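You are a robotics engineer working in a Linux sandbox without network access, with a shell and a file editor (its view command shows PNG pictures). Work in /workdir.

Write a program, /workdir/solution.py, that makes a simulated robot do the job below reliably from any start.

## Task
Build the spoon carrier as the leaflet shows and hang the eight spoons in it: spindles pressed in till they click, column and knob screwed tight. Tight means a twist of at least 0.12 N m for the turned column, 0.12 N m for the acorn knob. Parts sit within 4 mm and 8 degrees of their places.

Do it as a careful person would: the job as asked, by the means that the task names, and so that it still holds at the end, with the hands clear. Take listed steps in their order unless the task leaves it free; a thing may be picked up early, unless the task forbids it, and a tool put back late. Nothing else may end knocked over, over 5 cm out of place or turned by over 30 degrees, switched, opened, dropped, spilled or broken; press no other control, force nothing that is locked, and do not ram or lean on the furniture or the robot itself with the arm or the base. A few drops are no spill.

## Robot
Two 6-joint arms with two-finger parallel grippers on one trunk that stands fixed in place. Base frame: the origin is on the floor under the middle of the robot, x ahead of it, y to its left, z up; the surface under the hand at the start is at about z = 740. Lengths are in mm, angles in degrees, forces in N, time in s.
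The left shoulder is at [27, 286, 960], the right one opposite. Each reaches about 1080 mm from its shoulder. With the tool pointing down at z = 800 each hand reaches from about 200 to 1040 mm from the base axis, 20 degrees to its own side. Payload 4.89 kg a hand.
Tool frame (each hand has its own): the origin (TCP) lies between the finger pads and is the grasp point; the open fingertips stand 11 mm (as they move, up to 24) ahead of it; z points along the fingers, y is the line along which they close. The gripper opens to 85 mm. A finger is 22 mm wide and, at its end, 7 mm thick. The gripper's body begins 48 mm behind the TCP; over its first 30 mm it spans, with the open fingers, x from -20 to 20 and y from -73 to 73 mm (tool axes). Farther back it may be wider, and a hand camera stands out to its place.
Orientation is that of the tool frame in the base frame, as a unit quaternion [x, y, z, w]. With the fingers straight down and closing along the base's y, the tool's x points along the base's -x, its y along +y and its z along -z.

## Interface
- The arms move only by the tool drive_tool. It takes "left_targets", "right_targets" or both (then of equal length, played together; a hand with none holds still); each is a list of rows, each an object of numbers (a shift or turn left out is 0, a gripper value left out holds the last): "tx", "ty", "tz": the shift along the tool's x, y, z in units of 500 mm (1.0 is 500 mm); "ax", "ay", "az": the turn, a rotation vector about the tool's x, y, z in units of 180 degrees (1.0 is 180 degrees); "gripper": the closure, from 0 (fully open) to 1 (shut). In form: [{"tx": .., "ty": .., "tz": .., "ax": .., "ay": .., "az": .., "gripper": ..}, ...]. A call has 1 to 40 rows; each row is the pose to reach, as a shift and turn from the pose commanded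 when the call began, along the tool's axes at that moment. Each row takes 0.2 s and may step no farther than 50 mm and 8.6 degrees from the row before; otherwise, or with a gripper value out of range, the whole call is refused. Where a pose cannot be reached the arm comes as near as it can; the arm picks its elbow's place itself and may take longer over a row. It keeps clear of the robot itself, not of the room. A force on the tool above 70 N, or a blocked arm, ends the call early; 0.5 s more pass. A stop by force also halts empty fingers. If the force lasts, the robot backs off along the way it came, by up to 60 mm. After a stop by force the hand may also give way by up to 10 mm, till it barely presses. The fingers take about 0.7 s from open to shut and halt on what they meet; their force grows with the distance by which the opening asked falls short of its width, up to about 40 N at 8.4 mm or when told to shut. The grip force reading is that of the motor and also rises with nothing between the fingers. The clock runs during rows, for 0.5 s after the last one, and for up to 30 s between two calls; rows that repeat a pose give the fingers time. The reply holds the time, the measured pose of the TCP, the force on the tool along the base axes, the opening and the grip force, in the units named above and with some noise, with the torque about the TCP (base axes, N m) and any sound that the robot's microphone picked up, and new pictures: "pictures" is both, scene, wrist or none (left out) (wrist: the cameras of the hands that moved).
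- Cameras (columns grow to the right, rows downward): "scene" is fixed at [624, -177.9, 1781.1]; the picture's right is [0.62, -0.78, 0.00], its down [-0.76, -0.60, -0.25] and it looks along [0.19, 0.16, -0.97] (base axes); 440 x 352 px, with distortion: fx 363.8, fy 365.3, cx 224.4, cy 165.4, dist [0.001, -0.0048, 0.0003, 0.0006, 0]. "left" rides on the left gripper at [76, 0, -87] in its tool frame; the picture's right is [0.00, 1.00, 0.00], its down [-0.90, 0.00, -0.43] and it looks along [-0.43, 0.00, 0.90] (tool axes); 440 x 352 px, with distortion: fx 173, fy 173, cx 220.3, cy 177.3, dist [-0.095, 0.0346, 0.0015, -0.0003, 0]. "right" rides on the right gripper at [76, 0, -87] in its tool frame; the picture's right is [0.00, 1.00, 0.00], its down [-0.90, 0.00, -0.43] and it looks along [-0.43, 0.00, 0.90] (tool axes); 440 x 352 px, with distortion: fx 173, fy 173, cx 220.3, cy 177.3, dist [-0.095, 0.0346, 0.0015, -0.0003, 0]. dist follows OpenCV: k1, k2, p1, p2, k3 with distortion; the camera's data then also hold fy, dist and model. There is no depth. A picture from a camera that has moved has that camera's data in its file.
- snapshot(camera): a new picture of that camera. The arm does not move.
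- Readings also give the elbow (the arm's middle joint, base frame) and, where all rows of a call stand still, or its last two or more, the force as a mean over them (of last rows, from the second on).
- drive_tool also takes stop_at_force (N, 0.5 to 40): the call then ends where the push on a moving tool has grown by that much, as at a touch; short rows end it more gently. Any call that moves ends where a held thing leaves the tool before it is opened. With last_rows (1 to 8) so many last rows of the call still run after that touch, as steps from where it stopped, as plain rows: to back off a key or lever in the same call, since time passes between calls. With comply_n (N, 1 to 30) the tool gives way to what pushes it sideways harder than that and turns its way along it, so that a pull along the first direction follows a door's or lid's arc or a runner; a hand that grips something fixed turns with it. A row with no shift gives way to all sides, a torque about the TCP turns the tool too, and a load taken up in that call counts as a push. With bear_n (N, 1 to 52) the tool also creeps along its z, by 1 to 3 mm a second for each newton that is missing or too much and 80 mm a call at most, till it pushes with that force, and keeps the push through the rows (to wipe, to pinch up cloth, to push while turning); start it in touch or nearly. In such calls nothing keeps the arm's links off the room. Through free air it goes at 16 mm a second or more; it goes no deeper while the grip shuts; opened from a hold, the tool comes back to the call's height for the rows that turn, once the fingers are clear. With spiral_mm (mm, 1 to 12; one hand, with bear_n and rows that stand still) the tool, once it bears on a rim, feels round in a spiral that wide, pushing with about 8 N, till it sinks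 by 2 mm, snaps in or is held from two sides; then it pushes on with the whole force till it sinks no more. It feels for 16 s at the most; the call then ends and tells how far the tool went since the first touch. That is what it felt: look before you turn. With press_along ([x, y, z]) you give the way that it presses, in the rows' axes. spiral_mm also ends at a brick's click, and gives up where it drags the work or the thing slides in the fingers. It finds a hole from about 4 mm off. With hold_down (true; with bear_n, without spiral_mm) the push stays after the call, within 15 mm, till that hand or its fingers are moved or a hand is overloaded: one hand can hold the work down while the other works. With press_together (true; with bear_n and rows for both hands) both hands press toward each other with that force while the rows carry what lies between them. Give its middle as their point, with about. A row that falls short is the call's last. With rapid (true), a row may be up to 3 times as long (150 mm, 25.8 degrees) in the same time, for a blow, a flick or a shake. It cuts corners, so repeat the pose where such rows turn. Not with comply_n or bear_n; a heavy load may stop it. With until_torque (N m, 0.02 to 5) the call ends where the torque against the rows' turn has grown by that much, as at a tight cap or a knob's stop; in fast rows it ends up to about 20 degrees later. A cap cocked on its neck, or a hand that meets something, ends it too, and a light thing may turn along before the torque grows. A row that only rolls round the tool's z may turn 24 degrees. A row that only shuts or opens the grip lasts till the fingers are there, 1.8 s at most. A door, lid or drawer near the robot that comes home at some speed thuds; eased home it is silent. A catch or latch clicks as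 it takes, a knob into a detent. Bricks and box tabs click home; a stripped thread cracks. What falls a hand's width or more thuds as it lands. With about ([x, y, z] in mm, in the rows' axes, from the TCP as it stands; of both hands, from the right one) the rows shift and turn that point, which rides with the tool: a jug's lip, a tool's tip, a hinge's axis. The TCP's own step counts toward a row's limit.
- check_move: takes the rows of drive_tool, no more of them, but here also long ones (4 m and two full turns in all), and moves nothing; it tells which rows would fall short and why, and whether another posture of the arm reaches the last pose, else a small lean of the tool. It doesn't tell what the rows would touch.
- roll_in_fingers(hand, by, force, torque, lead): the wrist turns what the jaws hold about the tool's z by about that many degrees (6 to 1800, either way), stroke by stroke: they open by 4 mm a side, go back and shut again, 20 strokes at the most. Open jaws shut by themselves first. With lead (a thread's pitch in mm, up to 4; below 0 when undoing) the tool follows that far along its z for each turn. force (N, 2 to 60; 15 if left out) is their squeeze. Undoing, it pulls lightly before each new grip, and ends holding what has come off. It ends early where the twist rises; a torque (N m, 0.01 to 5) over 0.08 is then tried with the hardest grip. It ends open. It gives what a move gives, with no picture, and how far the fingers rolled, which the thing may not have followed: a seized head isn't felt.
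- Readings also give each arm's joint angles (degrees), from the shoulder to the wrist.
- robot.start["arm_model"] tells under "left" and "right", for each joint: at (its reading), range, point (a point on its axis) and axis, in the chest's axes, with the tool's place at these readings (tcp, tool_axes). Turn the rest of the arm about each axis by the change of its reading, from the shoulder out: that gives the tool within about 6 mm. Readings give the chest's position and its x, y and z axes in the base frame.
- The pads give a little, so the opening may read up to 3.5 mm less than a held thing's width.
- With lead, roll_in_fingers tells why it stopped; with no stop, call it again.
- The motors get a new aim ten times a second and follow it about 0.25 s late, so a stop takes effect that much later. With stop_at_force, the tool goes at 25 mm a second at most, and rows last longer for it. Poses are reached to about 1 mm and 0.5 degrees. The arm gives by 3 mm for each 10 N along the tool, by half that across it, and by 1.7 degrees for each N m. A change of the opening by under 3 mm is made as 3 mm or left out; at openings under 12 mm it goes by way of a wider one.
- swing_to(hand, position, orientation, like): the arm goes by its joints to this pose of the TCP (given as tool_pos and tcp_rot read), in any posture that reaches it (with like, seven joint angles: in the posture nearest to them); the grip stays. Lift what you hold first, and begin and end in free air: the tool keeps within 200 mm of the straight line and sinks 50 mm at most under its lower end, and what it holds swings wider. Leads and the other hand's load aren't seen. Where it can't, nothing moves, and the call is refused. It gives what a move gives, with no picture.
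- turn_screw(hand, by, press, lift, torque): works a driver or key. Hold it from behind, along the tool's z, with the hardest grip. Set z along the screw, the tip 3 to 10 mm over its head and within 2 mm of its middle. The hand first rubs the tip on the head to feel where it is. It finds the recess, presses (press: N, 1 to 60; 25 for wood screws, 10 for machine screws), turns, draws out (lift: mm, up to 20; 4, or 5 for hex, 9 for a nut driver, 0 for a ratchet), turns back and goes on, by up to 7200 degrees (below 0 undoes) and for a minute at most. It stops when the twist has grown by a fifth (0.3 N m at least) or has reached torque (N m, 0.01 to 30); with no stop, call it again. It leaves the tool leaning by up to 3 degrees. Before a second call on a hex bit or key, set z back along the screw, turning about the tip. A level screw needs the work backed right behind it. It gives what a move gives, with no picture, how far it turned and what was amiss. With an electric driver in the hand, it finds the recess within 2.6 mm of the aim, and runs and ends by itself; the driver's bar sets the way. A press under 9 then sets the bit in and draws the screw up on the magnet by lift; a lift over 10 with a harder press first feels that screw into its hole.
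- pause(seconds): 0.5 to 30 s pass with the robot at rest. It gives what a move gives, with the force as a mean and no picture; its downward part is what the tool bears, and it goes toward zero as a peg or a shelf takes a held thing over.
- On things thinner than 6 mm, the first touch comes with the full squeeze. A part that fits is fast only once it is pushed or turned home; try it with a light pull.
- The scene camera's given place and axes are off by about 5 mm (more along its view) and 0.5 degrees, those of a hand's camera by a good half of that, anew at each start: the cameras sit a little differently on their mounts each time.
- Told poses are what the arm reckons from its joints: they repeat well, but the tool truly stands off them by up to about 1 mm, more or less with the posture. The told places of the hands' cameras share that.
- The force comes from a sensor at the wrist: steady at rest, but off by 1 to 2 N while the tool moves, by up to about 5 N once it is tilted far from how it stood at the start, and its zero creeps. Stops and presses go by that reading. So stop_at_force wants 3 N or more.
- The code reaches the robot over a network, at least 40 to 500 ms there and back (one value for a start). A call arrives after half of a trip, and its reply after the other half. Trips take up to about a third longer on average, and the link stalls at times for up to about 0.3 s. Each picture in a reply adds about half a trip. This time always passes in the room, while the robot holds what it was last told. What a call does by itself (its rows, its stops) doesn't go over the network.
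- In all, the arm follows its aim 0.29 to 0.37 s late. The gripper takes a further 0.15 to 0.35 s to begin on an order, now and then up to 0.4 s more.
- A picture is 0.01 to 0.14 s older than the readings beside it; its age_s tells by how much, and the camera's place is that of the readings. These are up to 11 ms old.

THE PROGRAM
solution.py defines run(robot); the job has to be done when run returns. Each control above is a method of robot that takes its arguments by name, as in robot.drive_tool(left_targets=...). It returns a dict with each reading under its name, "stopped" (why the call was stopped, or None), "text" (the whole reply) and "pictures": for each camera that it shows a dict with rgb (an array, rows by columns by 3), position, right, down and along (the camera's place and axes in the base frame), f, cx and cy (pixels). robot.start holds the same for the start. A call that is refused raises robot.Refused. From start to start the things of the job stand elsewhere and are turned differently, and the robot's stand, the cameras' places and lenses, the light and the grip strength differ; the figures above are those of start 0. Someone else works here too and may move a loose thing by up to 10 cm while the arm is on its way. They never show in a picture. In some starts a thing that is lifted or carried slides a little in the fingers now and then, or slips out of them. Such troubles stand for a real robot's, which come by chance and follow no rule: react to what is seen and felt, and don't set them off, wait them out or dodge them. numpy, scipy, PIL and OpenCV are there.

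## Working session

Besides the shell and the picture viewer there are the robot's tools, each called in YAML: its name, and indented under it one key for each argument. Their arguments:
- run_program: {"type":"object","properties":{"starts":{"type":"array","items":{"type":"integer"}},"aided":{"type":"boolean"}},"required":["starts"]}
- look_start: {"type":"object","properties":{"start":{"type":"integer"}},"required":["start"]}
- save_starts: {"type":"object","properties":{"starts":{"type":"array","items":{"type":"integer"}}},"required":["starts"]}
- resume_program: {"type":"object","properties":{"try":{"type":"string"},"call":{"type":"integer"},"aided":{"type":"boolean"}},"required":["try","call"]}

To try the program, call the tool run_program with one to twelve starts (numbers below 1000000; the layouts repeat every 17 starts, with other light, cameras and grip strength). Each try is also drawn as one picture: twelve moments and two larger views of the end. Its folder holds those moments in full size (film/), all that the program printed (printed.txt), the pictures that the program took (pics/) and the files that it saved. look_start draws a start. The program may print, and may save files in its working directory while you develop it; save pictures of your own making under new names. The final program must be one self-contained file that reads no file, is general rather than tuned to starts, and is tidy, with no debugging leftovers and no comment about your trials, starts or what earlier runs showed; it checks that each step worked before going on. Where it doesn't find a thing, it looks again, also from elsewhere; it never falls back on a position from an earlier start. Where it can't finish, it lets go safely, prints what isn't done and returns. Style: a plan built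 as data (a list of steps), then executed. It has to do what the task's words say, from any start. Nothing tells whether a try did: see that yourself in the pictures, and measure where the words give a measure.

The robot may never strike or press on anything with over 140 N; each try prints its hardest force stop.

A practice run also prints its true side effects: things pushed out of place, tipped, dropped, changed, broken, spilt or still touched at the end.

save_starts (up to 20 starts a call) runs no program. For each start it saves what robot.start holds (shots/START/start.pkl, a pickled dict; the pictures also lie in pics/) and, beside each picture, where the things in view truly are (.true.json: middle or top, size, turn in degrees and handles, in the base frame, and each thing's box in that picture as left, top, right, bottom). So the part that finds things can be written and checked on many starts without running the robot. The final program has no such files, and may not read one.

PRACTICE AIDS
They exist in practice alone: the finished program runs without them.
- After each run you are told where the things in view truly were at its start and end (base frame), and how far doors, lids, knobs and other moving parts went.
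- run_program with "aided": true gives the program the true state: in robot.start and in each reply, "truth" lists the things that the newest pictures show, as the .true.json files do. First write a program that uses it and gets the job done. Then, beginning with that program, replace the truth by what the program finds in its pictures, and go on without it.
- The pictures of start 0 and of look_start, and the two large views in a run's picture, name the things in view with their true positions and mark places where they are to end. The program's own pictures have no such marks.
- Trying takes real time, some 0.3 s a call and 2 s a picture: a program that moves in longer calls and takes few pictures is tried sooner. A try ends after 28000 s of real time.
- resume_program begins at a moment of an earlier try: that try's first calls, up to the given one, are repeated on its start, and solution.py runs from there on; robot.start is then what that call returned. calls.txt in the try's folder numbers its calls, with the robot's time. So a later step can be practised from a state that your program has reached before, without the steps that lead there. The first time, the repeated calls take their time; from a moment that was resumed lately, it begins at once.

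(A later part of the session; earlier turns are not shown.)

```bash
cd /workdir; cat src/h_job.py
```

```text
# ---------------------------------------------------------------- looking

WHOLE_TABLE = (620, 1130, -600, 680)

# For the left hand's camera, mirrored for the right: its place, and the tool's heading and lean.
OVERVIEWS = [((700, 260, 1090), 0, 8), ((840, 300, 1120), -95, 22), ((850, 150, 1130), -150, 10),
             ((830, 130, 1060), 80, 22)]


def overview(cell, scatter=0.0):
    """Pictures of the whole table from both hands; the first round also calibrates their cameras."""
    views = []
    for hand in sorted(HANDS, key=lambda hand: hand != cell.arm.name):
        arm, side, own = cell.use(hand), HANDS[hand], []
        for place, heading, lean in OVERVIEWS:
            place = np.multiply(place, (1, side, 1)) + RANDOM.uniform((-1, -1, 0), (0, 1, 0.3)) * scatter
            tool = pose(place) @ turn(Z, heading * side) @ turn(Y, lean) @ DOWN @ pose(-CAMERA)
            if np.isfinite(cell.world.price(hand, tool[None, None], 85, wanted=20)[0]):
                arm.travel(tool, 85)
                own.append(arm.look())
        if arm.table_colour is None:
            arm.trim = calibrate(own)
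            arm.table_colour = np.median([view.table_colour for view in own], 0)
        views += [View(view.picture, view.tool, 85, arm.trim, arm.table_colour) for view in own]
    return views


def survey(cell):
    """Finds all the things on the table."""
    views, things = overview(cell, 0.0 if cell.arm.table_colour is None else 60.0), []
    for kind in (LEAFLET, RACK, BLOCK, SLOTTED, SMALL, FOOT, COLUMN, KNOB):
        T, score = search(kind, views, things, (880, 1220, -400, 400) if kind is LEAFLET else WHOLE_TABLE)
        if score < kind.sure:
            raise Trouble(f"the {kind.name} wasn't found")
        if kind is BLOCK:
            spindles = [Layer("boxwood", moved(SPINDLE.pieces, *SUPPLY[SPINDLE][1]))]
            T = max(T, T @ turn(Z, 180), key=lambda T: fit(spindles, T, views, (1, 1, 0, 0, 0, 0))[1])
        things.append(Thing(kind, T))
    cell.world.front, cell.world.things = front_edge(views, things), things
    for kind, (holder, places, *_) in SUPPLY.items():
        things += [Thing(kind, local, cell.world.one(holder)) for local in places]


def find(cell, thing, arm=None):
    """Measures a thing from close by; if it isn't there, looks around it and then over the whole table."""
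    world, arm, views = cell.world, arm or cell.use_nearest(thing), []
    others = [other for other in world.things if root(other) is not root(thing) and not other.lost]
    rests = None if thing.holder is None else [shift(Z, at(thing.local)[2])]
    for attempt in range(10):
        if attempt in (4, 8) and arm.held is None:
            T, score = search(thing.kind, overview(cell, 60.0), others, WHOLE_TABLE, rests)
            if score >= 0.7 * thing.kind.sure:
                world.update(thing, T)
            arm, views = cell.use_nearest(thing), []
        arm.travel(viewpoint(world, arm.name, arm.pose, thing, views, arm.held), 85 if arm.held is None else None)
        views.append(arm.look())
        if len(views) < 2:
            continue
        before = thing.middle
        T, score = search(thing.kind, views[-2:], others, np.repeat(before[:2], 2) + (-130, 130, -130, 130), rests)
        if score >= thing.kind.sure:
            world.update(thing, T)
            if norm(thing.middle - before) < 30:
                return
            views = []
    thing.lost = True
    raise Trouble(f"the {thing.kind.name} wasn't found")


def confirm(world, thing, view):
    """Checks in one picture that a thing is still about where it was, and corrects its pose."""
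    slack = np.multiply(thing.kind.slack, (1, 1, 0, 0, 0, 1)).clip(0, 7 if upright(thing.pose) else 1.5)
    T, score = fit(thing.kind.layers, thing.pose, [view], slack, pose(thing.middle))
    if score < 0.8 * thing.kind.sure:
        thing.lost = True
        raise Trouble(f"the {thing.kind.name} isn't where it was")
    if thing.kind not in (BLOCK, RACK) or norm(at(T) - at(thing.pose)) > 5:
        world.update(thing, T)


def gauge(arm, view):
    """Checks how the held part sits in the fingers; it may have slid."""
    part, about = arm.held, arm.pose @ shift(Z, 14)
    snug = fit(part.kind.layers, part.pose, [view], (1.5, 0.6, 0.7, 0.8, 1.8, 1.5), about)
    slid = fit(part.kind.layers, part.pose, [view], (4, 0.6, 5, 1, 7, 3), about, firmness=0.008)
    if slid[1] > max(1.15 * snug[1] + 0.03, part.kind.sure):
        part.put(slid[0], arm)


# ---------------------------------------------------------------- handling

def close_on(arm, part, tool, hold):
    """Brings the open fingers around a part and shuts them."""
    arm.line(tool @ shift(Z, -BACK_OFF + 6))
    if arm.feel(tool @ shift(Z, np.r_[np.linspace(6 - BACK_OFF, 0, 10), 0]), 7) and norm(at(arm.pose) - at(tool)) > 3:
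        problem = "the fingers met something on their way to"
    else:
        arm.grip(0)
        if abs(arm.gap - hold.width) < 4:
            return
        problem = "the fingers didn't close properly on"
        arm.grip(hold.opening)
    arm.back_off()
    root(part).lost = True
    raise Trouble(f"{problem} the {part.kind.name}")


def pick(arm, move):
    part, hold, origin = move.part, move.grasp, seat_of(move.part)
    arm.travel(part.pose @ move.take @ hold.pose @ shift(Z, -BACK_OFF), hold.opening)
    confirm(arm.world, root(part), arm.look())
    close_on(arm, part, part.pose @ move.take @ hold.pose, hold)
    local = inverse(arm.pose) @ part.pose @ move.take
    part.local, part.holder = shift(Y, -at(local @ hold.pose)[1]) @ local, arm
    arm.line(shift(Z, origin.rise) @ arm.pose, 14)
    if origin.holder is None:
        gauge(arm, arm.look())


def lower(arm, target, seat):
    """Lowers the held part into a seat by feel; returns how far it stays above it."""
    part = arm.held
    tool, depth = target @ inverse(part.local), seat.depth
    arm.line(shift(Z, depth + 7) @ tool, 18)
    entry = np.arange(depth + 7, max(depth - 8, 8), -2.0)
    heights = np.r_[depth + 7, entry, np.arange(depth - 8, 8, -4.5), np.arange(min(depth + 7, 8), -5, -2.0), -4]
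    arm.feel(shift(Z, heights) @ tool, 4)
    if at(part.pose)[2] - at(target)[2] > seat.play and part.kind in (COLUMN, SPINDLE, KNOB) and seat.holder:
        arm.drive([arm.pose] * 2, bear_n=8, spiral_mm=4, press_along=list(-arm.pose[2, :3]))
        arm.drive([shift(Z, 1.5) @ arm.pose] * 2)
    return at(part.pose)[2] - at(target)[2]


def place(cell, seat, give, hold):
    """Sets the held part into a seat and lets go; where it lands on the rim, it tries around that spot."""
    arm, world = cell.arm, cell.world
    part = arm.held
    seen_from_there = part.kind in SUPPLY and slant(-(seat.pose @ hold.pose)[:3, 2]) < 45
    for attempt, offset in enumerate([np.zeros(3)] * 2 + [*ring(1.7, 0, 6), *ring(3.3, 0, 8, 20)]):
        if attempt == 2 and part.kind in (COLUMN, KNOB) and seat.holder is not None:
            find(cell, world.carrier(), arm)
        arm.travel(shift(Z, seat.rise) @ seat.pose @ give @ inverse(part.local))
        if attempt < 3 or seen_from_there:
            view = arm.look()
            gauge(arm, view)
            if seen_from_there:
                confirm(world, seat.holder, view)
        target = pose(offset) @ seat.pose @ give
        arm.line(shift(Z, seat.rise) @ target @ inverse(part.local))
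        if lower(arm, target, seat) < seat.play:
            part.put(seat.pose if seat.holder else shift(Z, at(target)[2] - at(part.pose)[2]) @ part.pose, seat.holder)
            arm.grip(hold.opening)
            arm.back_off()
            return
        arm.line(shift(Z, seat.rise) @ target @ inverse(part.local), 14)
    raise Trouble(f"the {part.kind.name} didn't go into its place")


def carry(cell, parts, seats):
    """Brings one of the parts to one of the seats."""
    world, measured = cell.world, set()
    for _ in range(8):
        move = plan_move(world, parts, seats, cell.arm.name)
        arm = cell.use(move.hand)
        if move.part.holder is None and arm not in measured:
            if move.seat.holder is not None:
                find(cell, world.carrier() if move.seat in seats else move.seat.holder, arm)
            find(cell, move.part, cell.use(move.hand))
            measured.add(arm)
            continue
        if move.part.holder is not None and arm not in move.part.holder.measured:
            find(cell, move.part.holder, arm)
            move.part.holder.measured.add(arm)
            continue
        pick(arm, move)
        place(cell, move.seat, move.give, move.grasp)
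        if move.seat in seats:
            return
        measured.clear()
    raise Trouble(f"the {parts[0].kind.name} didn't get to its place")


def mount(cell, kind, count=1):
    """Sees to it that so many parts of a kind sit in the carrier."""
    world = cell.world
    if len(world.mounted(kind)) < count:
        carry(cell, [part for part in world.all(kind) if part not in world.mounted(kind)], world.seats(ASSEMBLY, kind))


def from_above(cell, part, hold, gap, roll_weight=0.0):
    """Chooses a hand, and the turn about a mounted part's axis, for working on it from above."""
    tools = (part.pose @ part.kind.turns @ hold)[:, None] @ shift(Z, np.linspace(0, -BACK_OFF, 4))
    costs = np.array([cell.world.price(hand, tools, gap, [part]) + 2 * (hand != cell.arm.name)
                      + roll_weight * np.abs(posture(hand, tools[:, 0]).roll)
                      + norm(rotation_vector(inverse(cell.arms[hand].pose) @ tools[:, 0])) / 150 for hand in HANDS])
    if not np.isfinite(costs.min()):
        raise Trouble(f"no hand reaches the {part.kind.name} from above")
    h, k = np.unravel_index(costs.argmin(), costs.shape)
    return cell.use(list(HANDS)[h]), part.kind.turns[k] @ hold


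# ---------------------------------------------------------------- the steps of the job

def set_foot(cell):
    """Clears a site that both hands reach and sets the foot there."""
    world = cell.world
    world.site = choose_site(world)
    for part, near in in_the_way(world, world.site).items():
        if near:
            carry(cell, [part], resting_places(world, part))
    if norm(at(world.one(FOOT).pose) - world.site) > 6:
        carry(cell, [world.one(FOOT)], [Seat(None, pose(world.site))])
    # The slots are to lie on either side of the one heading that the wrist can't roll to.
    hand = min(HANDS, key=lambda hand: norm(world.one(RACK).middle - shoulder(hand)))
    roll = posture(hand, pose(world.site + 160 * Z) @ DOWN).roll
    world.one(FOOT).put(pose(at(world.one(FOOT).pose)) @ turn(Z, 22.5 - HANDS[hand] * roll))


def twist(arm):
    """Bears down, so that the foot can't spin, and turns slowly; tells whether the torque rose to TIGHT."""
    arm.grip(0)
    stopped = arm.drive(shift(Z, -3) @ arm.pose @ turn(Z, np.arange(-2, 19).clip(0) * 0.6), until_torque=TIGHT)
    return "torque grew" in (stopped or "")


SNUG, TIGHT, LEAD = 0.13, 0.22, 1.25


def screw_on(cell, kind, hold, turns):
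    """Stands the column or the knob on its thread and screws it tight."""
    mount(cell, kind)
    world = cell.world
    part = world.one(kind)
    arm, grip = from_above(cell, part, hold.pose, hold.opening, 0.02)
    arm.travel(part.pose @ grip @ shift(Z, -BACK_OFF), hold.opening)
    confirm(world, world.carrier(), arm.look())
    close_on(arm, part, part.pose @ grip, hold)
    seated = ASSEMBLY[kind][1][0] @ shift(Z, -turns * LEAD)
    for _ in range(int(turns / 2) + 5):
        to_go = (at(part.local) - at(seated))[2] / LEAD * 360
        stopped = arm.call("roll_in_fingers", hand=arm.name, by=np.clip(to_go + 90, 180, 720), lead=LEAD,
                           torque=SNUG, force=25)
        part.local = shift(Z, -arm.reply["fingers rolled"] / 360 * LEAD) @ part.local
        if (stopped or to_go < 0) and twist(arm):
            part.fast = True
            break
    arm.grip(hold.opening)
    arm.back_off()
    if not part.fast:
        raise Trouble(f"the {kind.name} didn't get tight")
    part.local = seated


def press_in_spindle(cell, count):
    """Stands a spindle in the slotted wheel and presses on its tip with shut fingers till it clicks."""
    mount(cell, SPINDLE, count)
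    for part in [part for part in cell.world.mounted(SPINDLE) if not part.fast]:
        arm, tip = from_above(cell, part, shift(Z, SPINDLE.length + fingertip(0) + 5) @ DOWN, 0)
        arm.travel(part.pose @ tip @ shift(Z, -20))
        arm.grip(0)
        arm.line(part.pose @ tip)
        arm.sounds = ""
        for force in (24, 34, 44, 50):
            arm.drive([arm.pose] * 7, bear_n=force)
            part.fast = "snap" in arm.sounds or "click" in arm.sounds
            if part.fast or at(arm.pose)[2] < at(part.pose @ tip)[2] - 20:
                break
        arm.line(part.pose @ tip @ shift(Z, -40), 14)
        if not part.fast:
            raise Trouble("the spindle didn't click")
        part.local = shift(Z, -at(part.local)[2]) @ part.local


def clear_hands(cell):
    cell.use(None)


def recover(cell):
    """After a mishap: sets down what is held and looks for what isn't where it was."""
    world, arm = cell.world, cell.arm
    if arm.held is not None:
        part = arm.held
        hold = Grasp(inverse(part.local), arm.gap, arm.gap + 13, 0)
        seats = resting_places(world, part)
        costs, turns = handling(world, part.kind, seats, [part], [hold], [arm.name])
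        if not np.isfinite(costs.min()):
            raise Trouble(f"there is nowhere to set down the {part.kind.name}")
        place(cell, seats[costs.argmin()], part.kind.turns[turns.flat[costs.argmin()]], hold)
    for thing in world.things:
        if thing.lost:
            find(cell, world.carrier() if thing.kind is FOOT else thing)


def let_go(cell):
    """Lowers what is still held till it touches, opens the fingers and takes both hands away."""
    arm = cell.arm
    try:
        if arm.held is not None:
            arm.feel(shift(Z, -np.arange(4, at(arm.pose)[2] - TABLE, 4)) @ arm.pose, 4)
            arm.held.put(arm.held.pose)
            arm.grip(min(arm.gap + 16, 85))
            arm.back_off()
        clear_hands(cell)
    except Trouble as trouble:
        print(f"The hands could not be taken away: {trouble}.")


@dataclass
class Step:
    name: str
    action: object
    arguments: tuple = ()


PLAN = [
    Step("find the parts", survey),
    Step("set the foot where both hands reach it", set_foot),
    Step("screw the column tight onto the foot", screw_on, (COLUMN, grasp(0, 135, 14, 14, room=20), 4.0)),
    Step("slide the slotted wheel onto the column", mount, (SLOTTED,)),
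    *[Step(f"press in spindle {n}", press_in_spindle, (n,)) for n in range(1, 9)],
    Step("set the small wheel onto the spindles", mount, (SMALL,)),
    Step("screw the knob tight", screw_on, (KNOB, grasp(0, 18, 27, 15), 6.4)),
    *[Step(f"hang spoon {n}", mount, (SPOON, n)) for n in range(1, 9)],
    Step("take the hands away", clear_hands),
]
ATTEMPTS = 6


def attempt(cell, step):
    """Carries out a step, again after a mishap; tells whether it was done."""
    for _ in range(ATTEMPTS):
        try:
            recover(cell)
            step.action(cell, *step.arguments)
            return True
        except Trouble as trouble:
            print(f"While trying to {step.name}: {trouble}.")
    return False


def run(robot):
    cell = Cell(robot)
    for index, step in enumerate(PLAN):
        if not attempt(cell, step):
            let_go(cell)
            print("Not done: " + "; ".join(step.name for step in PLAN[index:-1]) + ".")
            return
    print("The carrier is built and the eight spoons hang in it.")
```

```bash
cd /workdir; cat dev.py vw.py; cat fake.py
```

```text
# ================================================================ DEVELOPMENT WRAPPER
import pickle, time, traceback, os
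np.set_printoptions(precision=1, suppress=True, linewidth=200)
LOGF = None
STATE = dict(n=0, truth=None, clock=0)
TRUE_NAME = {"foot": "round foot", "column": "turned column", "knob": "acorn knob", "slotted wheel": "slotted wheel",
             "small wheel": "small wheel", "spindle": "turned spindle", "spoon": "boxwood spoon"}
KINDS = {k.name: k for k in (LEAFLET, RACK, BLOCK, SLOTTED, SMALL, FOOT, COLUMN, KNOB, SPINDLE, SPOON)}


def log(*a):
    LOGF.write(" ".join(str(x) for x in a) + "\n"); LOGF.flush()


class Proxy:
    def __init__(s, robot):
        s.r, s.start, s.Refused = robot, robot.start, robot.Refused

    def __getattr__(s, name):
        def f(**k):
            STATE["n"] += 1
            try:
                rep = getattr(s.r, name)(**k)
            except s.r.Refused as e:
                log(" ", STATE["n"], name, "REFUSED", e); raise
            h = k.get("hand") or k.get("camera") or ("left" if "left_targets" in k else "right")
            if rep.get("truth") is not None: STATE["truth"] = rep["truth"]
            opt = {a: b for a, b in k.items() if "targets" not in a and a not in ("hand", "camera")}
            rows = k.get(h + "_targets")
            if name != "snapshot":
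                q = Rotation.from_quat(rep[h + "_tcp_rot"]).as_matrix()
                log(" ", STATE["n"], f"{rep['clock']:.0f}s", h[0], name[:5], len(rows) if rows else "", opt or "", np.array(rep[h + "_tool_pos"]),
                    f"lean{slant(-q[:, 2]):.0f}", "F", np.array(rep[h + "_wrist_force"]), f"Tz{rep[h + '_ft_torque'][2]:.2f}", "gap", rep[h + "_finger_gap"],
                    *(["STOP", rep["stopped"]] if rep["stopped"] else []), *(["HEARD", rep["heard"]] if rep.get("heard") else []),
                    *(["rolled", rep.get("fingers rolled")] if name == "roll_in_fingers" else []))
                STATE["clock"] = rep["clock"]
                extra = [l for l in rep["text"].split("\n") if l.split(":")[0] not in rep and "joints allow" not in l and l != rep["stopped"] and not l.startswith("stopped")]
                extra += [f"{a}={b}" for a, b in rep.items() if not a.startswith(("left_", "right_", "chest")) and a not in ("text", "pictures", "clock", "stopped", "truth", "heard", "fingers rolled", "strokes") and "joints allow" not in a and not a.startswith("stopped in")]
                if extra: log("     TEXT", extra)
            return rep
        return f


def dump_world(world):
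    ix = lambda h: None if h is None else world.things.index(h) if isinstance(h, Thing) else h.name
    return dict(things=[(t.kind.name, t.local.copy(), ix(t.holder), t.lost, t.fast, t.pose.copy()) for t in world.things],
                front=world.front, site=world.site)


def error(thing):
    tr = STATE["truth"]
    if not tr: return ""
    tr = tr["things"] if isinstance(tr, dict) else tr
    if thing.kind in (BLOCK, RACK):
        kids = [t for t in CELL.world.things if t.holder is thing]
        return "kid " + error(kids[0]) if kids else ""
    c = [t for t in tr if t["name"] == TRUE_NAME.get(thing.kind.name)]
    if not c: return "(no truth)"
    t = min(c, key=lambda t: norm(thing.middle - t["centre"]))
    out = f"err {thing.middle - t['centre']} tilt {slant(thing.pose[:3, 2]):.0f}/{t['tilt']}"
    if thing.kind.period == 45: out += f" dyaw {wrap(bearing(thing.pose[:3, 0]) - t['yaw'], 45):.1f}"
    return out


def instrument():
    g = globals()
    _look, _fit = Arm.look, fit
    scores = []

    def look(arm):
        v = _look(arm)
        pickle.dump(dict(pic={k: x for k, x in v.picture.items() if k != "rgb"}, png=cv2.imencode(".png", v.picture["rgb"])[1], hand=arm.name, tool=v.tool, gap=arm.gap, trim=arm.trim,
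                         colour=arm.table_colour, truth=STATE["truth"], world=dump_world(arm.world)), open(f"v{STATE['n']:04d}.pkl", "wb"))
        log(" ", STATE["n"], "look")
        return v
    Arm.look = look

    def fit2(*a, **k):
        r = _fit(*a, **k); scores.append(round(r[1], 2)); return r
    g["fit"] = fit2

    def traced(name, thing_of, show_scores=True):
        f = g[name]

        def w(*a, **k):
            th = thing_of(*a); before = th.pose.copy(); scores.clear()
            try:
                return f(*a, **k)
            finally:
                d = inverse(before) @ th.pose
                log(name.upper(), th.kind.name, scores if show_scores else max(scores or [0]), "moved", th.middle - at(before @ th.kind.middle),
                    f"{norm(rotation_vector(d)):.1f}deg", error(th))
        g[name] = w
    traced("confirm", lambda w, t, *a: t)
    traced("gauge", lambda arm, *a: arm.held)
    traced("find", lambda c, t, *a: t, False)
    _search = search

    def search2(kind, *a, **k):
        r = _search(kind, *a, **k); log("  search", kind.name, at(r[0] @ kind.middle), f"{r[1]:.2f}"); return r
    g["search"] = search2
    _pick = pick

    def pick2(arm, m):
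        log("PICK", m.part.kind.name, arm.name, "grasp", [x is m.grasp for x in m.part.kind.grasps].index(True), m.part.middle, "->", at(m.seat.pose), m.seat.holder and m.seat.holder.kind.name)
        return _pick(arm, m)
    g["pick"] = pick2
    _lower = lower

    def lower2(*a):
        r = _lower(*a); log("LOWER left", f"{r:.1f}"); return r
    g["lower"] = lower2
    _twist = twist

    def twist2(*a):
        r = _twist(*a); log("TWIST", r); return r
    g["twist"] = twist2
    _init = Trouble.__init__

    def init(s, *a):
        _init(s, *a); log("TROUBLE", *a, "<", " ".join(f.name for f in traceback.extract_stack()[-8:-1] if f.name not in ("w", "f")))
    Trouble.__init__ = init


def run(robot):
    global LOGF, CELL
    LOGF = open("log.txt", "w")
    instrument()
    CELL = cell = Cell(Proxy(robot))
    first = 0
    if RESUME:
        s = pickle.load(open(RESUME, "rb")); first = s["step"]; STATE["n"] = s["n"]
        w = cell.world; w.front, w.site = s["world"]["front"], s["world"]["site"]
        w.things = [Thing(KINDS[t[0]], t[1], None, t[3], t[4]) for t in s["world"]["things"]]
        for th, t in zip(w.things, s["world"]["things"]):
            th.holder = None if t[2] is None else cell.arms[t[2]] if isinstance(t[2], str) else w.things[t[2]]
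        for h, (trim, col) in s["cams"].items(): cell.arms[h].trim, cell.arms[h].table_colour = trim, col
        cell.arm = cell.arms[s["arm"]]
    for index, step in enumerate(PLAN):
        if index < first: continue
        if index > LAST: print("stopped before", step.name); return
        log("STEP", index, step.name, "call", STATE["n"], f"cpu {time.process_time():.0f}")
        pickle.dump(dict(step=index, n=STATE["n"], world=dump_world(cell.world), arm=cell.arm.name,
                         cams={h: (a.trim, a.table_colour) for h, a in cell.arms.items()}), open(f"s{index:02d}.pkl", "wb"))
        try:
            ok = attempt(cell, step)
        except Exception:
            log(traceback.format_exc()); print("CRASH", traceback.format_exc()[-400:]); return
        if not ok:
            let_go(cell); print("NOT DONE", step.name); log("NOT DONE"); return
    log("DONE"); print("DONE", STATE["clock"])
import sol,pickle,glob,sys,os
from sol import *
np.set_printoptions(precision=1,suppress=True,linewidth=170)
KINDS={k.name:k for k in (LEAFLET,RACK,BLOCK,SLOTTED,SMALL,FOOT,COLUMN,KNOB,SPINDLE,SPOON)}
TRUE_NAME = {"foot": "round foot", "column": "turned column", "knob": "acorn knob", "slotted wheel": "slotted wheel","small wheel": "small wheel", "spindle": "turned spindle", "spoon": "boxwood spoon"}
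class A:
    def __init__(s,name,T,gap,world): s.name,s.pose,s.gap,s.world=name,T,gap,world
    @property
    def held(s): return next((t for t in s.world.things if t.holder is s),None)
def rd(run): return glob.glob(f'/workdir/runs/*{run}')[-1] if not os.path.isdir(run) else run
def calls(run): return [int(f[-8:-4]) for f in sorted(glob.glob(rd(run)+'/v*.pkl'))]
def load(run,n):
    d=pickle.load(open(f'{rd(run)}/v{n:04d}.pkl','rb'));pic=dict(d['pic'],rgb=cv2.imdecode(d['png'],1))
    v=View(pic,d['tool'],d['gap'],d['trim'],d['colour']);w=World();w.front,w.site=d['world']['front'],d['world']['site']
    arm=A(d['hand'],d['tool'],d['gap'],w)
    w.things=[Thing(KINDS[t[0]],t[1],None,t[3],t[4]) for t in d['world']['things']]
    for th,t in zip(w.things,d['world']['things']): th.holder=None if t[2] is None else arm if isinstance(t[2],str) else w.things[t[2]]
    tr=d['truth'];v.truth=(tr['things'] if isinstance(tr,dict) else tr) or []
    return v,w,arm
def draw(v,items,centre,half=60,k=4,text=''):
    im=cv2.resize(v.picture['rgb'][...,::-1],None,fx=k,fy=k,interpolation=cv2.INTER_CUBIC)
    for (layers,T),col in zip(items,[(255,255,0),(255,0,255),(0,255,0),(0,0,255)]*9):
        for L in layers:
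            if L.pieces: P,o,n=v.outline([apply(T,p) for p in L.pieces]);uv=v.project(P)+o
            else: uv=v.project(apply(T,L.spots))
            for u in ((uv+.5)*k-.5).round().astype(int): cv2.circle(im,tuple(map(int,u)),1,col,-1)
    c=(v.project(np.array(centre,float))*k).astype(int).clip(0,(440*k,352*k))
    im=np.pad(im,((half*k,)*2,(half*k,)*2,(0,0)))[c[1]:c[1]+2*half*k,c[0]:c[0]+2*half*k].copy()
    cv2.putText(im,str(text),(3,14),0,.5,(255,255,255));return im
def sheet(ims,cols):
    ims=list(ims)
    while len(ims)%cols: ims.append(ims[0]*0)
    cv2.imwrite('/workdir/tmp/m.png',np.vstack([np.hstack(ims[i:i+cols]) for i in range(0,len(ims),cols)]))
"""kinematic dry run: planning only"""
import sol,sys,time,pickle
from sol import *
np.set_printoptions(precision=1,suppress=True,linewidth=170)
class Fake:
    class Refused(Exception): pass
    def __init__(s):
        s.T={'left':pose((536,165,1004))@DOWN,'right':pose((632,-267,1092))@DOWN};s.g={'left':85.,'right':85.};s.t=0;s.start=s.rep();s.width=0;s.n=0
    def rep(s,**k):
        d=dict(stopped=None,clock=s.t)
        for h in HANDS: d.update({h+'_tool_pos':at(s.T[h]),h+'_tcp_rot':Rotation.from_matrix(s.T[h][:3,:3]).as_quat(),h+'_finger_gap':s.g[h],h+'_ft_torque':[0,0,0]})
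        d.update(k);return d
    def drive_tool(s,**k):
        h='left' if 'left_targets' in k else 'right';rows=k[h+'_targets'];assert len(rows)<=40
        P=np.array([s.T[h]]+[s.T[h]@pose(np.array([r['tx'],r['ty'],r['tz']])*500)@spin(np.array([r['ax'],r['ay'],r['az']])*180) for r in rows])
        D=inverse(P[:-1])@P[1:];assert norm(at(D)).max()<48 and norm(rotation_vector(D)).max()<8.2,(norm(at(D)).max(),norm(rotation_vector(D)).max())
        s.T[h]=P[-1];s.t+=.2*len(rows)+.8
        if 'stop_at_force' in k and s.cell.arms[h].held is not None: s.T[h]=shift(Z,4)@P[-1]
        if 'gripper' in rows[-1]: s.g[h]=max((1-rows[-1]['gripper'])*85,s.width)
        if 'bear_n' in k: s.T[h]=s.T[h]@shift(Z,10);return s.rep(heard='snap')
        if 'until_torque' in k: return s.rep(stopped='torque grew')
        return s.rep()
    def roll_in_fingers(s,**k): s.t+=140;return s.rep(stopped='x',**{'fingers rolled':720})
def dry(w,front,verbose=False):
    r=Fake();cell=Cell(r);r.cell=cell;W=cell.world;K={k.name:k for k in (LEAFLET,RACK,BLOCK,SLOTTED,SMALL,FOOT,COLUMN,KNOB)}
    W.things=[Thing(K[n],T) for n,T in w];W.front=front
    b=W.one(BLOCK)
    if b.pose[1,0]>0: b.local=b.local@turn(Z,180)
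    for kind,(holder,places,*_) in SUPPLY.items(): W.things+=[Thing(kind,l,W.one(holder)) for l in places]
    class V:
        def __init__(s,arm): s.eye=at(arm.pose@pose(CAMERA));r.t+=.5;r.n+=1
    Arm.look=lambda a:V(a);sol.confirm=lambda *a:None;sol.gauge=lambda *a:None
    sol.search=lambda kind,*a:([t for t in W.all(kind)][0].pose,1)
    def co(arm,part,tool,hold):
        r.width=hold.width;CO(arm,part,tool,hold);r.width=0
    def tw(arm):
        return .2
    log=[]
    def pk(arm,m):
        c=handling(W,m.part.kind,[seat_of(m.part)],[m.part],[m.grasp],[arm.name])[0].min();c2=handling(W,m.part.kind,[m.seat],[m.part],[m.grasp],[arm.name])[0].min()
        j=[g is m.grasp for g in m.part.kind.grasps].index(True)
        log.append(f"{m.part.kind.name[:3]}{'' if m.seat.holder is not None and root(m.seat.holder).kind is FOOT else '>'}:{arm.name[0]}{j}/{c:.0f}/{c2:.0f}");PK(arm,m)
    sol.close_on,sol.pick,sol.twist=co,pk,tw
    t=time.time();ok=True
    for st in PLAN[1:]:
        if not attempt(cell,st): ok=False;break
    print('OK' if ok else 'FAIL',W.site[:2].round(),f'{r.t:.0f}s {r.n}pics cpu{time.time()-t:.0f}',' '.join(log),flush=True)
    return ok
CO,PK=sol.close_on,sol.pick
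if __name__=='__main__':
    W=pickle.load(open('tmp/worlds.pkl','rb'))
    for i in map(int,sys.argv[1:]):
        print(i,end=' ');dry(W[i][:-1],W[i][-1][1])
```

```bash
cd /workdir/runs; for d in 027_start53; do grep -v "^ " $d/log.txt | cut -c1-170 | head -150; done
```

```text
STEP 0 find the parts call 0 cpu 0
STEP 1 set the foot where both hands reach it call 20 cpu 10
FIND foot 0.55 moved [ 0.5 -0.1  0. ] 0.0deg err [ 0.8 -0.5  0. ] tilt 0/0
PICK foot right grasp 0 [ 712.8 -194.5  766. ] -> [692.  24. 740.] None
CONFIRM foot [0.54] moved [-0.7  0.5  0. ] 0.0deg err [ 0.1 -0.   0. ] tilt 0/0
GAUGE foot [0.54, 0.54] moved [0. 0. 0.] 0.0deg err [0.3 0.2 0.4] tilt 0/0
GAUGE foot [0.52, 0.52] moved [0. 0. 0.] 0.0deg err [0.4 0.5 0.1] tilt 0/0
LOWER left -0.0
STEP 2 screw the column tight onto the foot call 38 cpu 11
FIND foot 0.54 moved [-0.1  0.3  0. ] 0.4deg err [-0.5  0.2  0. ] tilt 0/0
FIND column 0.45 moved [-0.2  0.2  0.1] 0.2deg err [-0.3  0.   0.2] tilt 90/90
PICK column left grasp 2 [642.7 275.  755.2] -> [692.5  24.2 781. ] foot
CONFIRM column [0.48] moved [-0.9  0.4  0. ] 0.5deg err [-1.1  0.4  0.2] tilt 90/90
GAUGE column [0.43, 0.45] moved [0. 0. 0.] 0.0deg err [-0.9  0.4  0.8] tilt 90/90
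GAUGE column [0.3, 0.32] moved [0. 0. 0.] 0.0deg err [0.1 1.1 1.3] tilt 0/1
LOWER left 1.2
CONFIRM foot [0.3] moved [-0.1  0.2  0. ] 0.0deg err [0.4 0.4 0. ] tilt 0/0
TWIST False
TWIST True
STEP 3 slide the slotted wheel onto the column call 76 cpu 16
FIND foot 0.28 moved [0.8 0.8 0. ] 0.0deg err [0.2 0.2 0. ] tilt 0/0
FIND slotted wheel 0.87 moved [-0.2  0.3  0. ] 0.2deg err [0.6 0.8 0. ] tilt 0/0 dyaw 0.4
PICK slotted wheel left grasp 0 [718.6 458.8 751. ] -> [693.2  25.2 854.5] foot
CONFIRM slotted wheel [0.92] moved [-0.4  0.4  0. ] 0.2deg err [0.2 1.2 0. ] tilt 0/0 dyaw 0.2
GAUGE slotted wheel [0.97, 0.98] moved [0. 0. 0.] 0.0deg err [0.  0.2 0.4] tilt 0/0 dyaw 0.2
GAUGE slotted wheel [0.93, 0.94] moved [0. 0. 0.] 0.0deg err [ 0.4 -0.5  0.3] tilt 0/0 dyaw -0.1
LOWER left -0.2
STEP 4 press in spindle 1 call 99 cpu 17
FIND spindle block 0.46 moved [ 0.3 -1.   0. ] 0.2deg kid err [1.3 0.2 0.5] tilt 0/0
PICK spindle left grasp 0 [901.4 299.1 781.5] -> [732.3  11.4 856.5] slotted wheel
CONFIRM spindle block [0.55] moved [0. 0. 0.] 0.0deg kid err [1.3 0.2 0.5] tilt 0/0
GAUGE spindle [0.49, 0.49] moved [0. 0. 0.] 0.0deg err [-126.3 -289.2  189. ] tilt 0/0
CONFIRM slotted wheel [0.84] moved [-0.1  0.7  0. ] 0.0deg err [ 0.1 -0.1  0.5] tilt 0/0 dyaw -0.0
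LOWER left -0.9
TROUBLE the left arm didn't arrive: None < _run_code <module> run attempt press_in_spindle line arrive
STEP 5 press in spindle 2 call 122 cpu 19
PICK spindle left grasp 0 [863.3 377.2 781.5] -> [710.9 -11.5 856.5] slotted wheel
CONFIRM spindle block [0.53] moved [0. 0. 0.] 0.0deg kid err [1.3 0.2 0.5] tilt 0/0
GAUGE spindle [0.63, 0.62] moved [0. 0. 0.] 0.0deg err [ 0.3 -1.1 -0.5] tilt 0/0
CONFIRM slotted wheel [0.83] moved [-0.  -0.7  0. ] 3.1deg err [1.1 0.2 0.5] tilt 0/0 dyaw 0.0
LOWER left 3.6
TROUBLE the left arm didn't arrive: None < _run_code <module> run attempt press_in_spindle line arrive
STEP 6 press in spindle 3 call 141 cpu 20
PICK spindle left grasp 0 [899.4 261.2 781.5] -> [729.5  45.  856.5] slotted wheel
CONFIRM spindle block [0.54] moved [0. 0. 0.] 0.0deg kid err [45.2 36.   0.5] tilt 0/0
GAUGE spindle [0.46, 0.46] moved [0. 0. 0.] 0.0deg err [17.  54.3 78.1] tilt 0/0
CONFIRM slotted wheel [0.82] moved [-1.7  0.2  0. ] 1.8deg err [-1.7 -0.6  0.5] tilt 0/0 dyaw -0.2
LOWER left -1.1
TROUBLE the left arm didn't arrive: None < _run_code <module> run attempt press_in_spindle line arrive
STEP 7 press in spindle 4 call 160 cpu 21
PICK spindle left grasp 0 [905.2 375.  781.5] -> [680.8 -14.7 856.5] slotted wheel
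CONFIRM spindle block [0.51] moved [0. 0. 0.] 0.0deg kid err [45.2 36.   0.5] tilt 0/0
GAUGE spindle [0.4, 0.39] moved [0. 0. 0.] 0.0deg err [-33.2  -4.1  78.3] tilt 0/0
CONFIRM slotted wheel [0.72] moved [ 0.3 -0.6  0. ] 0.6deg err [-0.4 -0.2  0.5] tilt 0/0 dyaw 0.4
LOWER left -0.7
TROUBLE the left arm didn't arrive: None < _run_code <module> run attempt press_in_spindle line arrive
STEP 8 press in spindle 5 call 178 cpu 22
PICK spindle left grasp 0 [903.3 337.1 781.5] -> [701.8  65.1 856.5] slotted wheel
CONFIRM spindle block [0.57] moved [0. 0. 0.] 0.0deg kid err [1.3 0.2 0.5] tilt 0/0
GAUGE spindle [0.48, 0.48] moved [0. 0. 0.] 0.0deg err [-11.3  74.1  77.9] tilt 0/0
CONFIRM slotted wheel [0.72] moved [2.2 1.1 0. ] 2.7deg err [ 0.8 -0.1  0.5] tilt 0/0 dyaw -0.3
LOWER left -3.5
TROUBLE the left arm didn't arrive: None < _run_code <module> run attempt press_in_spindle line arrive
STEP 9 press in spindle 6 call 198 cpu 22
PICK spindle left grasp 0 [861.3 339.2 781.5] -> [657.2   6.3 856.5] slotted wheel
CONFIRM spindle block [0.59] moved [0. 0. 0.] 0.0deg kid err [1.3 0.2 0.5] tilt 0/0
GAUGE spindle [0.49, 0.5] moved [0. 0. 0.] 0.0deg err [ 0.8 -1.   0.4] tilt 0/1
CONFIRM slotted wheel [0.74] moved [-1.4 -0.9  0. ] 0.8deg err [-0.6  0.1  0.5] tilt 0/0 dyaw -0.5
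LOWER left -0.2
TROUBLE the left arm didn't arrive: None < _run_code <module> run attempt press_in_spindle line arrive
STEP 10 press in spindle 7 call 216 cpu 23
PICK spindle left grasp 0 [857.5 263.3 781.5] -> [672.3  61.4 856.5] slotted wheel
CONFIRM spindle block [0.56] moved [0. 0. 0.] 0.0deg kid err [0.4 0.3 0.5] tilt 0/0
GAUGE spindle [0.46, 0.46] moved [0. 0. 0.] 0.0deg err [15.5 55.1 79. ] tilt 0/0
CONFIRM slotted wheel [0.67] moved [0.8 0.9 0. ] 0.3deg err [-0.8  1.   0.5] tilt 0/0 dyaw 0.1
LOWER left -2.2
TROUBLE the left arm didn't arrive: None < _run_code <module> run attempt press_in_spindle line arrive
TROUBLE the left arm didn't arrive: None < _run_code <module> run attempt press_in_spindle line arrive
TROUBLE the left arm didn't arrive: None < _run_code <module> run attempt press_in_spindle line arrive
TROUBLE the left arm didn't arrive: None < _run_code <module> run attempt press_in_spindle line arrive
TROUBLE the left arm didn't arrive: None < _run_code <module> run attempt press_in_spindle line arrive
TROUBLE the left arm didn't arrive: None < _run_code <module> run attempt press_in_spindle line arrive
NOT DONE
```

```bash
cd /workdir/runs; awk '/^STEP 4 /,/^STEP 6 /' 027_start53/log.txt | cut -c1-230; echo ......; awk '/^STEP 10 /,/^STEP 11 /' 027_start53/log.txt | cut -c1-230 | head -50
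```

```text
STEP 4 press in spindle 1 call 99 cpu 17
  100 360s l drive 13  [883.2 288.5 862.8] lean15 F [-0.5 -1.2  0.6] Tz-0.03 gap 85.1
  101 look
  102 363s l drive 6  [822.2 299.9 853.4] lean31 F [ 1.4 -1.2  0.8] Tz0.09 gap 85.1
  103 look
  search spindle block [883.5 361.1 747.8] 0.46
FIND spindle block 0.46 moved [ 0.3 -1.   0. ] 0.2deg kid err [1.3 0.2 0.5] tilt 0/0
PICK spindle left grasp 0 [901.4 299.1 781.5] -> [732.3  11.4 856.5] slotted wheel
  104 369s l drive 21  [900.8 299.5 856.7] lean0 F [-0.3 -0.2  0.3] Tz-0.02 gap 22.7
  105 371s l drive 1  [901.7 299.9 856.9] lean0 F [-0.2 -0.3  0. ] Tz0.00 gap 22.7
  106 look
CONFIRM spindle block [0.55] moved [0. 0. 0.] 0.0deg kid err [1.3 0.2 0.5] tilt 0/0
  107 373s l drive 2  [901.  298.9 849.8] lean0 F [ 0.  -0.5  0.4] Tz0.02 gap 22.7
  108 376s l drive 11 {'stop_at_force': 7} [901.8 298.6 811.6] lean0 F [-0.2 -0.3  0.3] Tz0.01 gap 22.7
  109 378s l drive 1  [901.8 298.6 811.8] lean0 F [-0.3 -0.1  0.4] Tz0.00 gap 12.2
  110 380s l drive 7  [901.9 299.4 887. ] lean0 F [-0.3 -0.1 -0.1] Tz-0.02 gap 12.2
  111 384s l drive 14  [ 731.8   11.9 1000.3] lean0 F [ 0.2 -0.2 -0.3] Tz0.01 gap 12.2
  112 look
GAUGE spindle [0.49, 0.49] moved [0. 0. 0.] 0.0deg err [-126.3 -289.2  189. ] tilt 0/0
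CONFIRM slotted wheel [0.84] moved [-0.1  0.7  0. ] 0.0deg err [ 0.1 -0.1  0.5] tilt 0/0 dyaw -0.0
  113 386s l drive 2  [732.7  12.3 999.2] lean1 F [-0.1 -0.4 -0.1] Tz0.00 gap 12.2
  114 388s l drive 5  [732.1  12.2 936.8] lean1 F [0.1 0.  0.6] Tz0.01 gap 12.2
  115 392s l drive 13 {'stop_at_force': 4} [732.7  12.  920.4] lean1 F [ 0.4 -0.2  1.2] Tz0.00 gap 12.2 STOP stopped in row 13 (left hand): the force on the tool changed by as much as was asked; the commanded pose now lies on the 
LOWER left -0.9
  116 394s l drive 1  [732.7  12.  920.4] lean1 F [0.  0.1 0.2] Tz0.00 gap 22.7
  117 396s l drive 4  [732.1  11.6 964.9] lean1 F [ 0.5 -0.5 -0.1] Tz-0.03 gap 22.7
  118 397s l drive 2  [732.1  11.8 974.9] lean0 F [-0.2  0.   0.2] Tz-0.02 gap 22.7
  119 399s l drive 1  [732.1  11.8 974.9] lean0 F [-0.2 -0.1  0.2] Tz-0.02 gap 0.0
  120 400s l drive 2  [732.   12.9 954.3] lean0 F [ 0.1 -0.1  0.5] Tz-0.01 gap 0.0
  121 403s l drive 7 {'bear_n': 24} [734.9  11.5 946.1] lean1 F [ 2.6 -0.7 23.7] Tz0.00 gap 0.0 HEARD snap
  122 405s l drive 5  [730.6  12.7 981.7] lean1 F [ 0.   0.  -0.1] Tz-0.01 gap 0.0
TROUBLE the left arm didn't arrive: None < _run_code <module> run attempt press_in_spindle line arrive
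STEP 5 press in spindle 2 call 122 cpu 19
PICK spindle left grasp 0 [863.3 377.2 781.5] -> [710.9 -11.5 856.5] slotted wheel
  123 409s l drive 12  [863.3 376.8 856.3] lean0 F [-0.3 -0.3  0.3] Tz0.00 gap 22.7
  124 look
CONFIRM spindle block [0.53] moved [0. 0. 0.] 0.0deg kid err [1.3 0.2 0.5] tilt 0/0
  125 411s l drive 2  [863.  377.5 850.5] lean0 F [ 0.  -0.1  0.1] Tz0.01 gap 22.7
  126 414s l drive 11 {'stop_at_force': 7} [863.2 377.2 811.2] lean0 F [ 0.1 -0.2  0.4] Tz0.01 gap 22.7
  127 416s l drive 1  [863.2 377.2 811.4] lean0 F [-0.1 -0.1  0.4] Tz0.00 gap 12.2
  128 418s l drive 7  [863.7 377.2 886.5] lean0 F [-0.5 -0.4 -0.1] Tz-0.01 gap 12.2
  129 424s l drive 21  [ 730.    25.5 1049.5] lean2 F [ 0.  -0.2  0. ] Tz-0.02 gap 12.2
  130 426s l drive 6  [711.3 -11.2 998.4] lean0 F [-0.1  0.   0. ] Tz0.01 gap 12.2
  131 look
GAUGE spindle [0.63, 0.62] moved [0. 0. 0.] 0.0deg err [ 0.3 -1.1 -0.5] tilt 0/0
CONFIRM slotted wheel [0.83] moved [-0.  -0.7  0. ] 3.1deg err [1.1 0.2 0.5] tilt 0/0 dyaw 0.0
  132 428s l drive 2  [713.2 -10.5 999.2] lean0 F [0.2 0.  0.1] Tz0.01 gap 12.2
  133 430s l drive 5  [712.4 -12.  935.7] lean0 F [-0.4  0.2  0.1] Tz0.00 gap 12.2
  134 434s l drive 13 {'stop_at_force': 4} [713.4 -11.2 924.5] lean0 F [ 0.2 -0.2 -0.2] Tz0.00 gap 12.2 STOP stopped in row 11 (left hand): the force on the tool changed by as much as was asked; the commanded pose now lies on the 
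LOWER left 3.6
  135 435s l drive 1  [713.4 -11.2 924.8] lean0 F [-0.1 -0.3 -0.1] Tz0.00 gap 22.7
  136 437s l drive 4  [713.1 -10.4 969.7] lean0 F [-0.1 -0.2  0.1] Tz-0.01 gap 22.7
  137 439s l drive 2  [713.1 -12.  975. ] lean0 F [-0.4 -0.1 -0.3] Tz-0.02 gap 22.7
  138 440s l drive 1  [713.1 -11.9 974.8] lean0 F [-0.2  0.  -0.3] Tz-0.02 gap 0.0
  139 442s l drive 2  [712.7 -10.9 954.8] lean0 F [-0.4 -0.2  0.5] Tz0.00 gap 0.0
  140 444s l drive 7 {'bear_n': 24} [714.8 -12.8 945.9] lean1 F [ 0.5 -2.5 22.7] Tz0.00 gap 0.0 HEARD snap
  141 446s l drive 5  [711.3  -9.9 981.4] lean1 F [-0.5 -0.2 -0.1] Tz-0.02 gap 0.0
TROUBLE the left arm didn't arrive: None < _run_code <module> run attempt press_in_spindle line arrive
STEP 6 press in spindle 3 call 141 cpu 20
......
STEP 10 press in spindle 7 call 216 cpu 23
PICK spindle left grasp 0 [857.5 263.3 781.5] -> [672.3  61.4 856.5] slotted wheel
  217 630s l drive 15  [856.7 264.8 857.2] lean0 F [-0.8 -0.5  0. ] Tz-0.01 gap 22.7
  218 look
CONFIRM spindle block [0.56] moved [0. 0. 0.] 0.0deg kid err [0.4 0.3 0.5] tilt 0/0
  219 632s l drive 2  [857.5 262.9 850.2] lean0 F [0.  0.  0.3] Tz0.01 gap 22.7
  220 635s l drive 11 {'stop_at_force': 7} [858.  262.9 811.8] lean0 F [-0.2 -0.1 -0.1] Tz0.01 gap 22.7
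  221 637s l drive 1  [858.  262.9 811.9] lean0 F [ 0.  -0.1  0.1] Tz0.01 gap 12.2
  222 639s l drive 7  [857.9 263.4 886.7] lean0 F [ 0.  -0.5 -0.4] Tz0.00 gap 12.2
  223 644s l drive 17  [672.5  61.2 999.4] lean0 F [-0.3 -0.1 -0.3] Tz-0.01 gap 12.2
  224 look
GAUGE spindle [0.46, 0.46] moved [0. 0. 0.] 0.0deg err [15.5 55.1 79. ] tilt 0/0
CONFIRM slotted wheel [0.67] moved [0.8 0.9 0. ] 0.3deg err [-0.8  1.   0.5] tilt 0/0 dyaw 0.1
  225 646s l drive 2  [ 673.4   62.3 1000.4] lean0 F [-0.4 -0.5  0. ] Tz-0.02 gap 12.2
  226 648s l drive 5  [673.1  62.5 935.4] lean0 F [-0.6 -0.2  0.6] Tz0.01 gap 12.2
  227 651s l drive 13 {'stop_at_force': 4} [673.9  62.  926.4] lean0 F [-0.4 -1.3  0.8] Tz0.01 gap 12.2 STOP stopped in row 11 (left hand): the force on the tool changed by as much as was asked; the commanded pose now lies on the 
  228 657s l drive 2 {'bear_n': 8, 'spiral_mm': 4, 'press_along': [np.float64(-0.0027766921779841694), np.float64(-0.0035043494514083863), np.float64(0.9999900047077827)]} [674.7  62.1 918.7] lean0 F [ 0.4 -0.4  1.6] Tz0.02 gap 12
     TEXT ['the left tool went since the first touch=[0.7, 0.5, -2.0]']
  229 658s l drive 2  [674.7  62.2 919.2] lean0 F [ 0.6 -1.4 -1.9] Tz0.01 gap 12.2
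LOWER left -2.2
  230 660s l drive 1  [674.9  62.3 920.5] lean0 F [-0.2  0.   0.3] Tz0.01 gap 22.7
  231 662s l drive 4  [674.5  62.4 965.1] lean0 F [-0.2 -0.2 -0.1] Tz-0.01 gap 22.7
  232 663s l drive 2  [673.5  62.2 974.8] lean0 F [-0.2  0.1 -0.2] Tz-0.01 gap 22.7
  233 666s l drive 1  [673.4  62.2 974.9] lean0 F [-0.4  0.1 -0.2] Tz-0.01 gap 0.0
  234 667s l drive 2  [673.3  63.  954.8] lean0 F [ 0.1 -0.3  0.2] Tz0.01 gap 0.0
  235 669s l drive 7 {'bear_n': 24} [673.5  65.  946.1] lean0 F [-4.3  6.7 23.6] Tz0.02 gap 0.0
  236 672s l drive 7 {'bear_n': 34} [674.   65.1 945.7] lean1 F [-5.4  8.5 34.2] Tz0.02 gap 0.0
  237 674s l drive 7 {'bear_n': 44} [674.3  65.4 945.6] lean1 F [-6.   9.9 43.8] Tz0.00 gap 0.0
  238 677s l drive 7 {'bear_n': 50} [674.8  65.6 945.3] lean1 F [-6.7 10.1 49.1] Tz0.02 gap 0.0
  239 679s l drive 5  [672.6  60.  969.3] lean1 F [-0.5 -0.6  0.2] Tz0.00 gap 0.0
TROUBLE the left arm didn't arrive: None < _run_code <module> run attempt press_in_spindle line arrive
  240 680s l drive 2  [672.9  62.4 974.3] lean0 F [-0.3 -0.4 -0.4] Tz0.00 gap 0.0
  241 682s l drive 1  [673.   62.3 974.5] lean0 F [-0.3 -0.5 -0.3] Tz0.00 gap 0.0
  242 683s l drive 2  [673.7  62.4 954.8] lean0 F [-0.4 -0.2  0.1] Tz0.00 gap 0.0
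  243 686s l drive 7 {'bear_n': 24} [673.6  65.  946. ] lean1 F [-4.5  7.8 22.5] Tz0.03 gap 0.0
  244 688s l drive 7 {'bear_n': 34} [674.5  65.4 945.8] lean1 F [-5.7  9.  34.5] Tz0.01 gap 0.0
  245 690s l drive 7 {'bear_n': 44} [674.7  65.6 945.7] lean1 F [-6.3 10.2 43.3] Tz0.03 gap 0.0
  246 693s l drive 7 {'bear_n': 50} [675.5  65.9 945.6] lean1 F [-7.4 12.8 51.7] Tz0.02 gap 0.0
  247 695s l drive 5  [672.3  60.1 969.4] lean1 F [ 0.1 -0.4  0.3] Tz-0.02 gap 0.0
TROUBLE the left arm didn't arrive: None < _run_code <module> run attempt press_in_spindle line arrive
  248 696s l drive 2  [673.9  62.2 974.9] lean0 F [ 0.  -0.3  0.1] Tz-0.02 gap 0.0
  249 698s l drive 1  [673.8  62.2 974.9] lean0 F [ 0.  -0.3  0. ] Tz-0.02 gap 0.0
  250 699s l drive 2  [672.6  62.1 953.8] lean0 F [-0.4  0.1  0.2] Tz0.00 gap 0.0
  251 702s l drive 7 {'bear_n': 24} [673.6  64.5 946.4] lean1 F [-6.1  8.7 24.8] Tz0.03 gap 0.0
  252 704s l drive 7 {'bear_n': 34} [673.8  64.8 946.1] lean1 F [-6.  11.6 33.8] Tz0.04 gap 0.0
  253 706s l drive 7 {'bear_n': 44} [673.9  65.5 945.7] lean1 F [-7.2 13.  43.4] Tz0.04 gap 0.0
  254 709s l drive 7 {'bear_n': 50} [674.7  65.8 945.7] lean1 F [-6.8 13.1 49.8] Tz0.05 gap 0.0
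  255 711s l drive 5  [672.8  59.2 969.9] lean1 F [ 0.1  0.  -0.3] Tz-0.01 gap 0.0
TROUBLE the left arm didn't arrive: None < _run_code <module> run attempt press_in_spindle line arrive
  256 712s l drive 2  [672.9  62.4 974.5] lean0 F [ 0.3 -0.4 -0.1] Tz-0.01 gap 0.0
```

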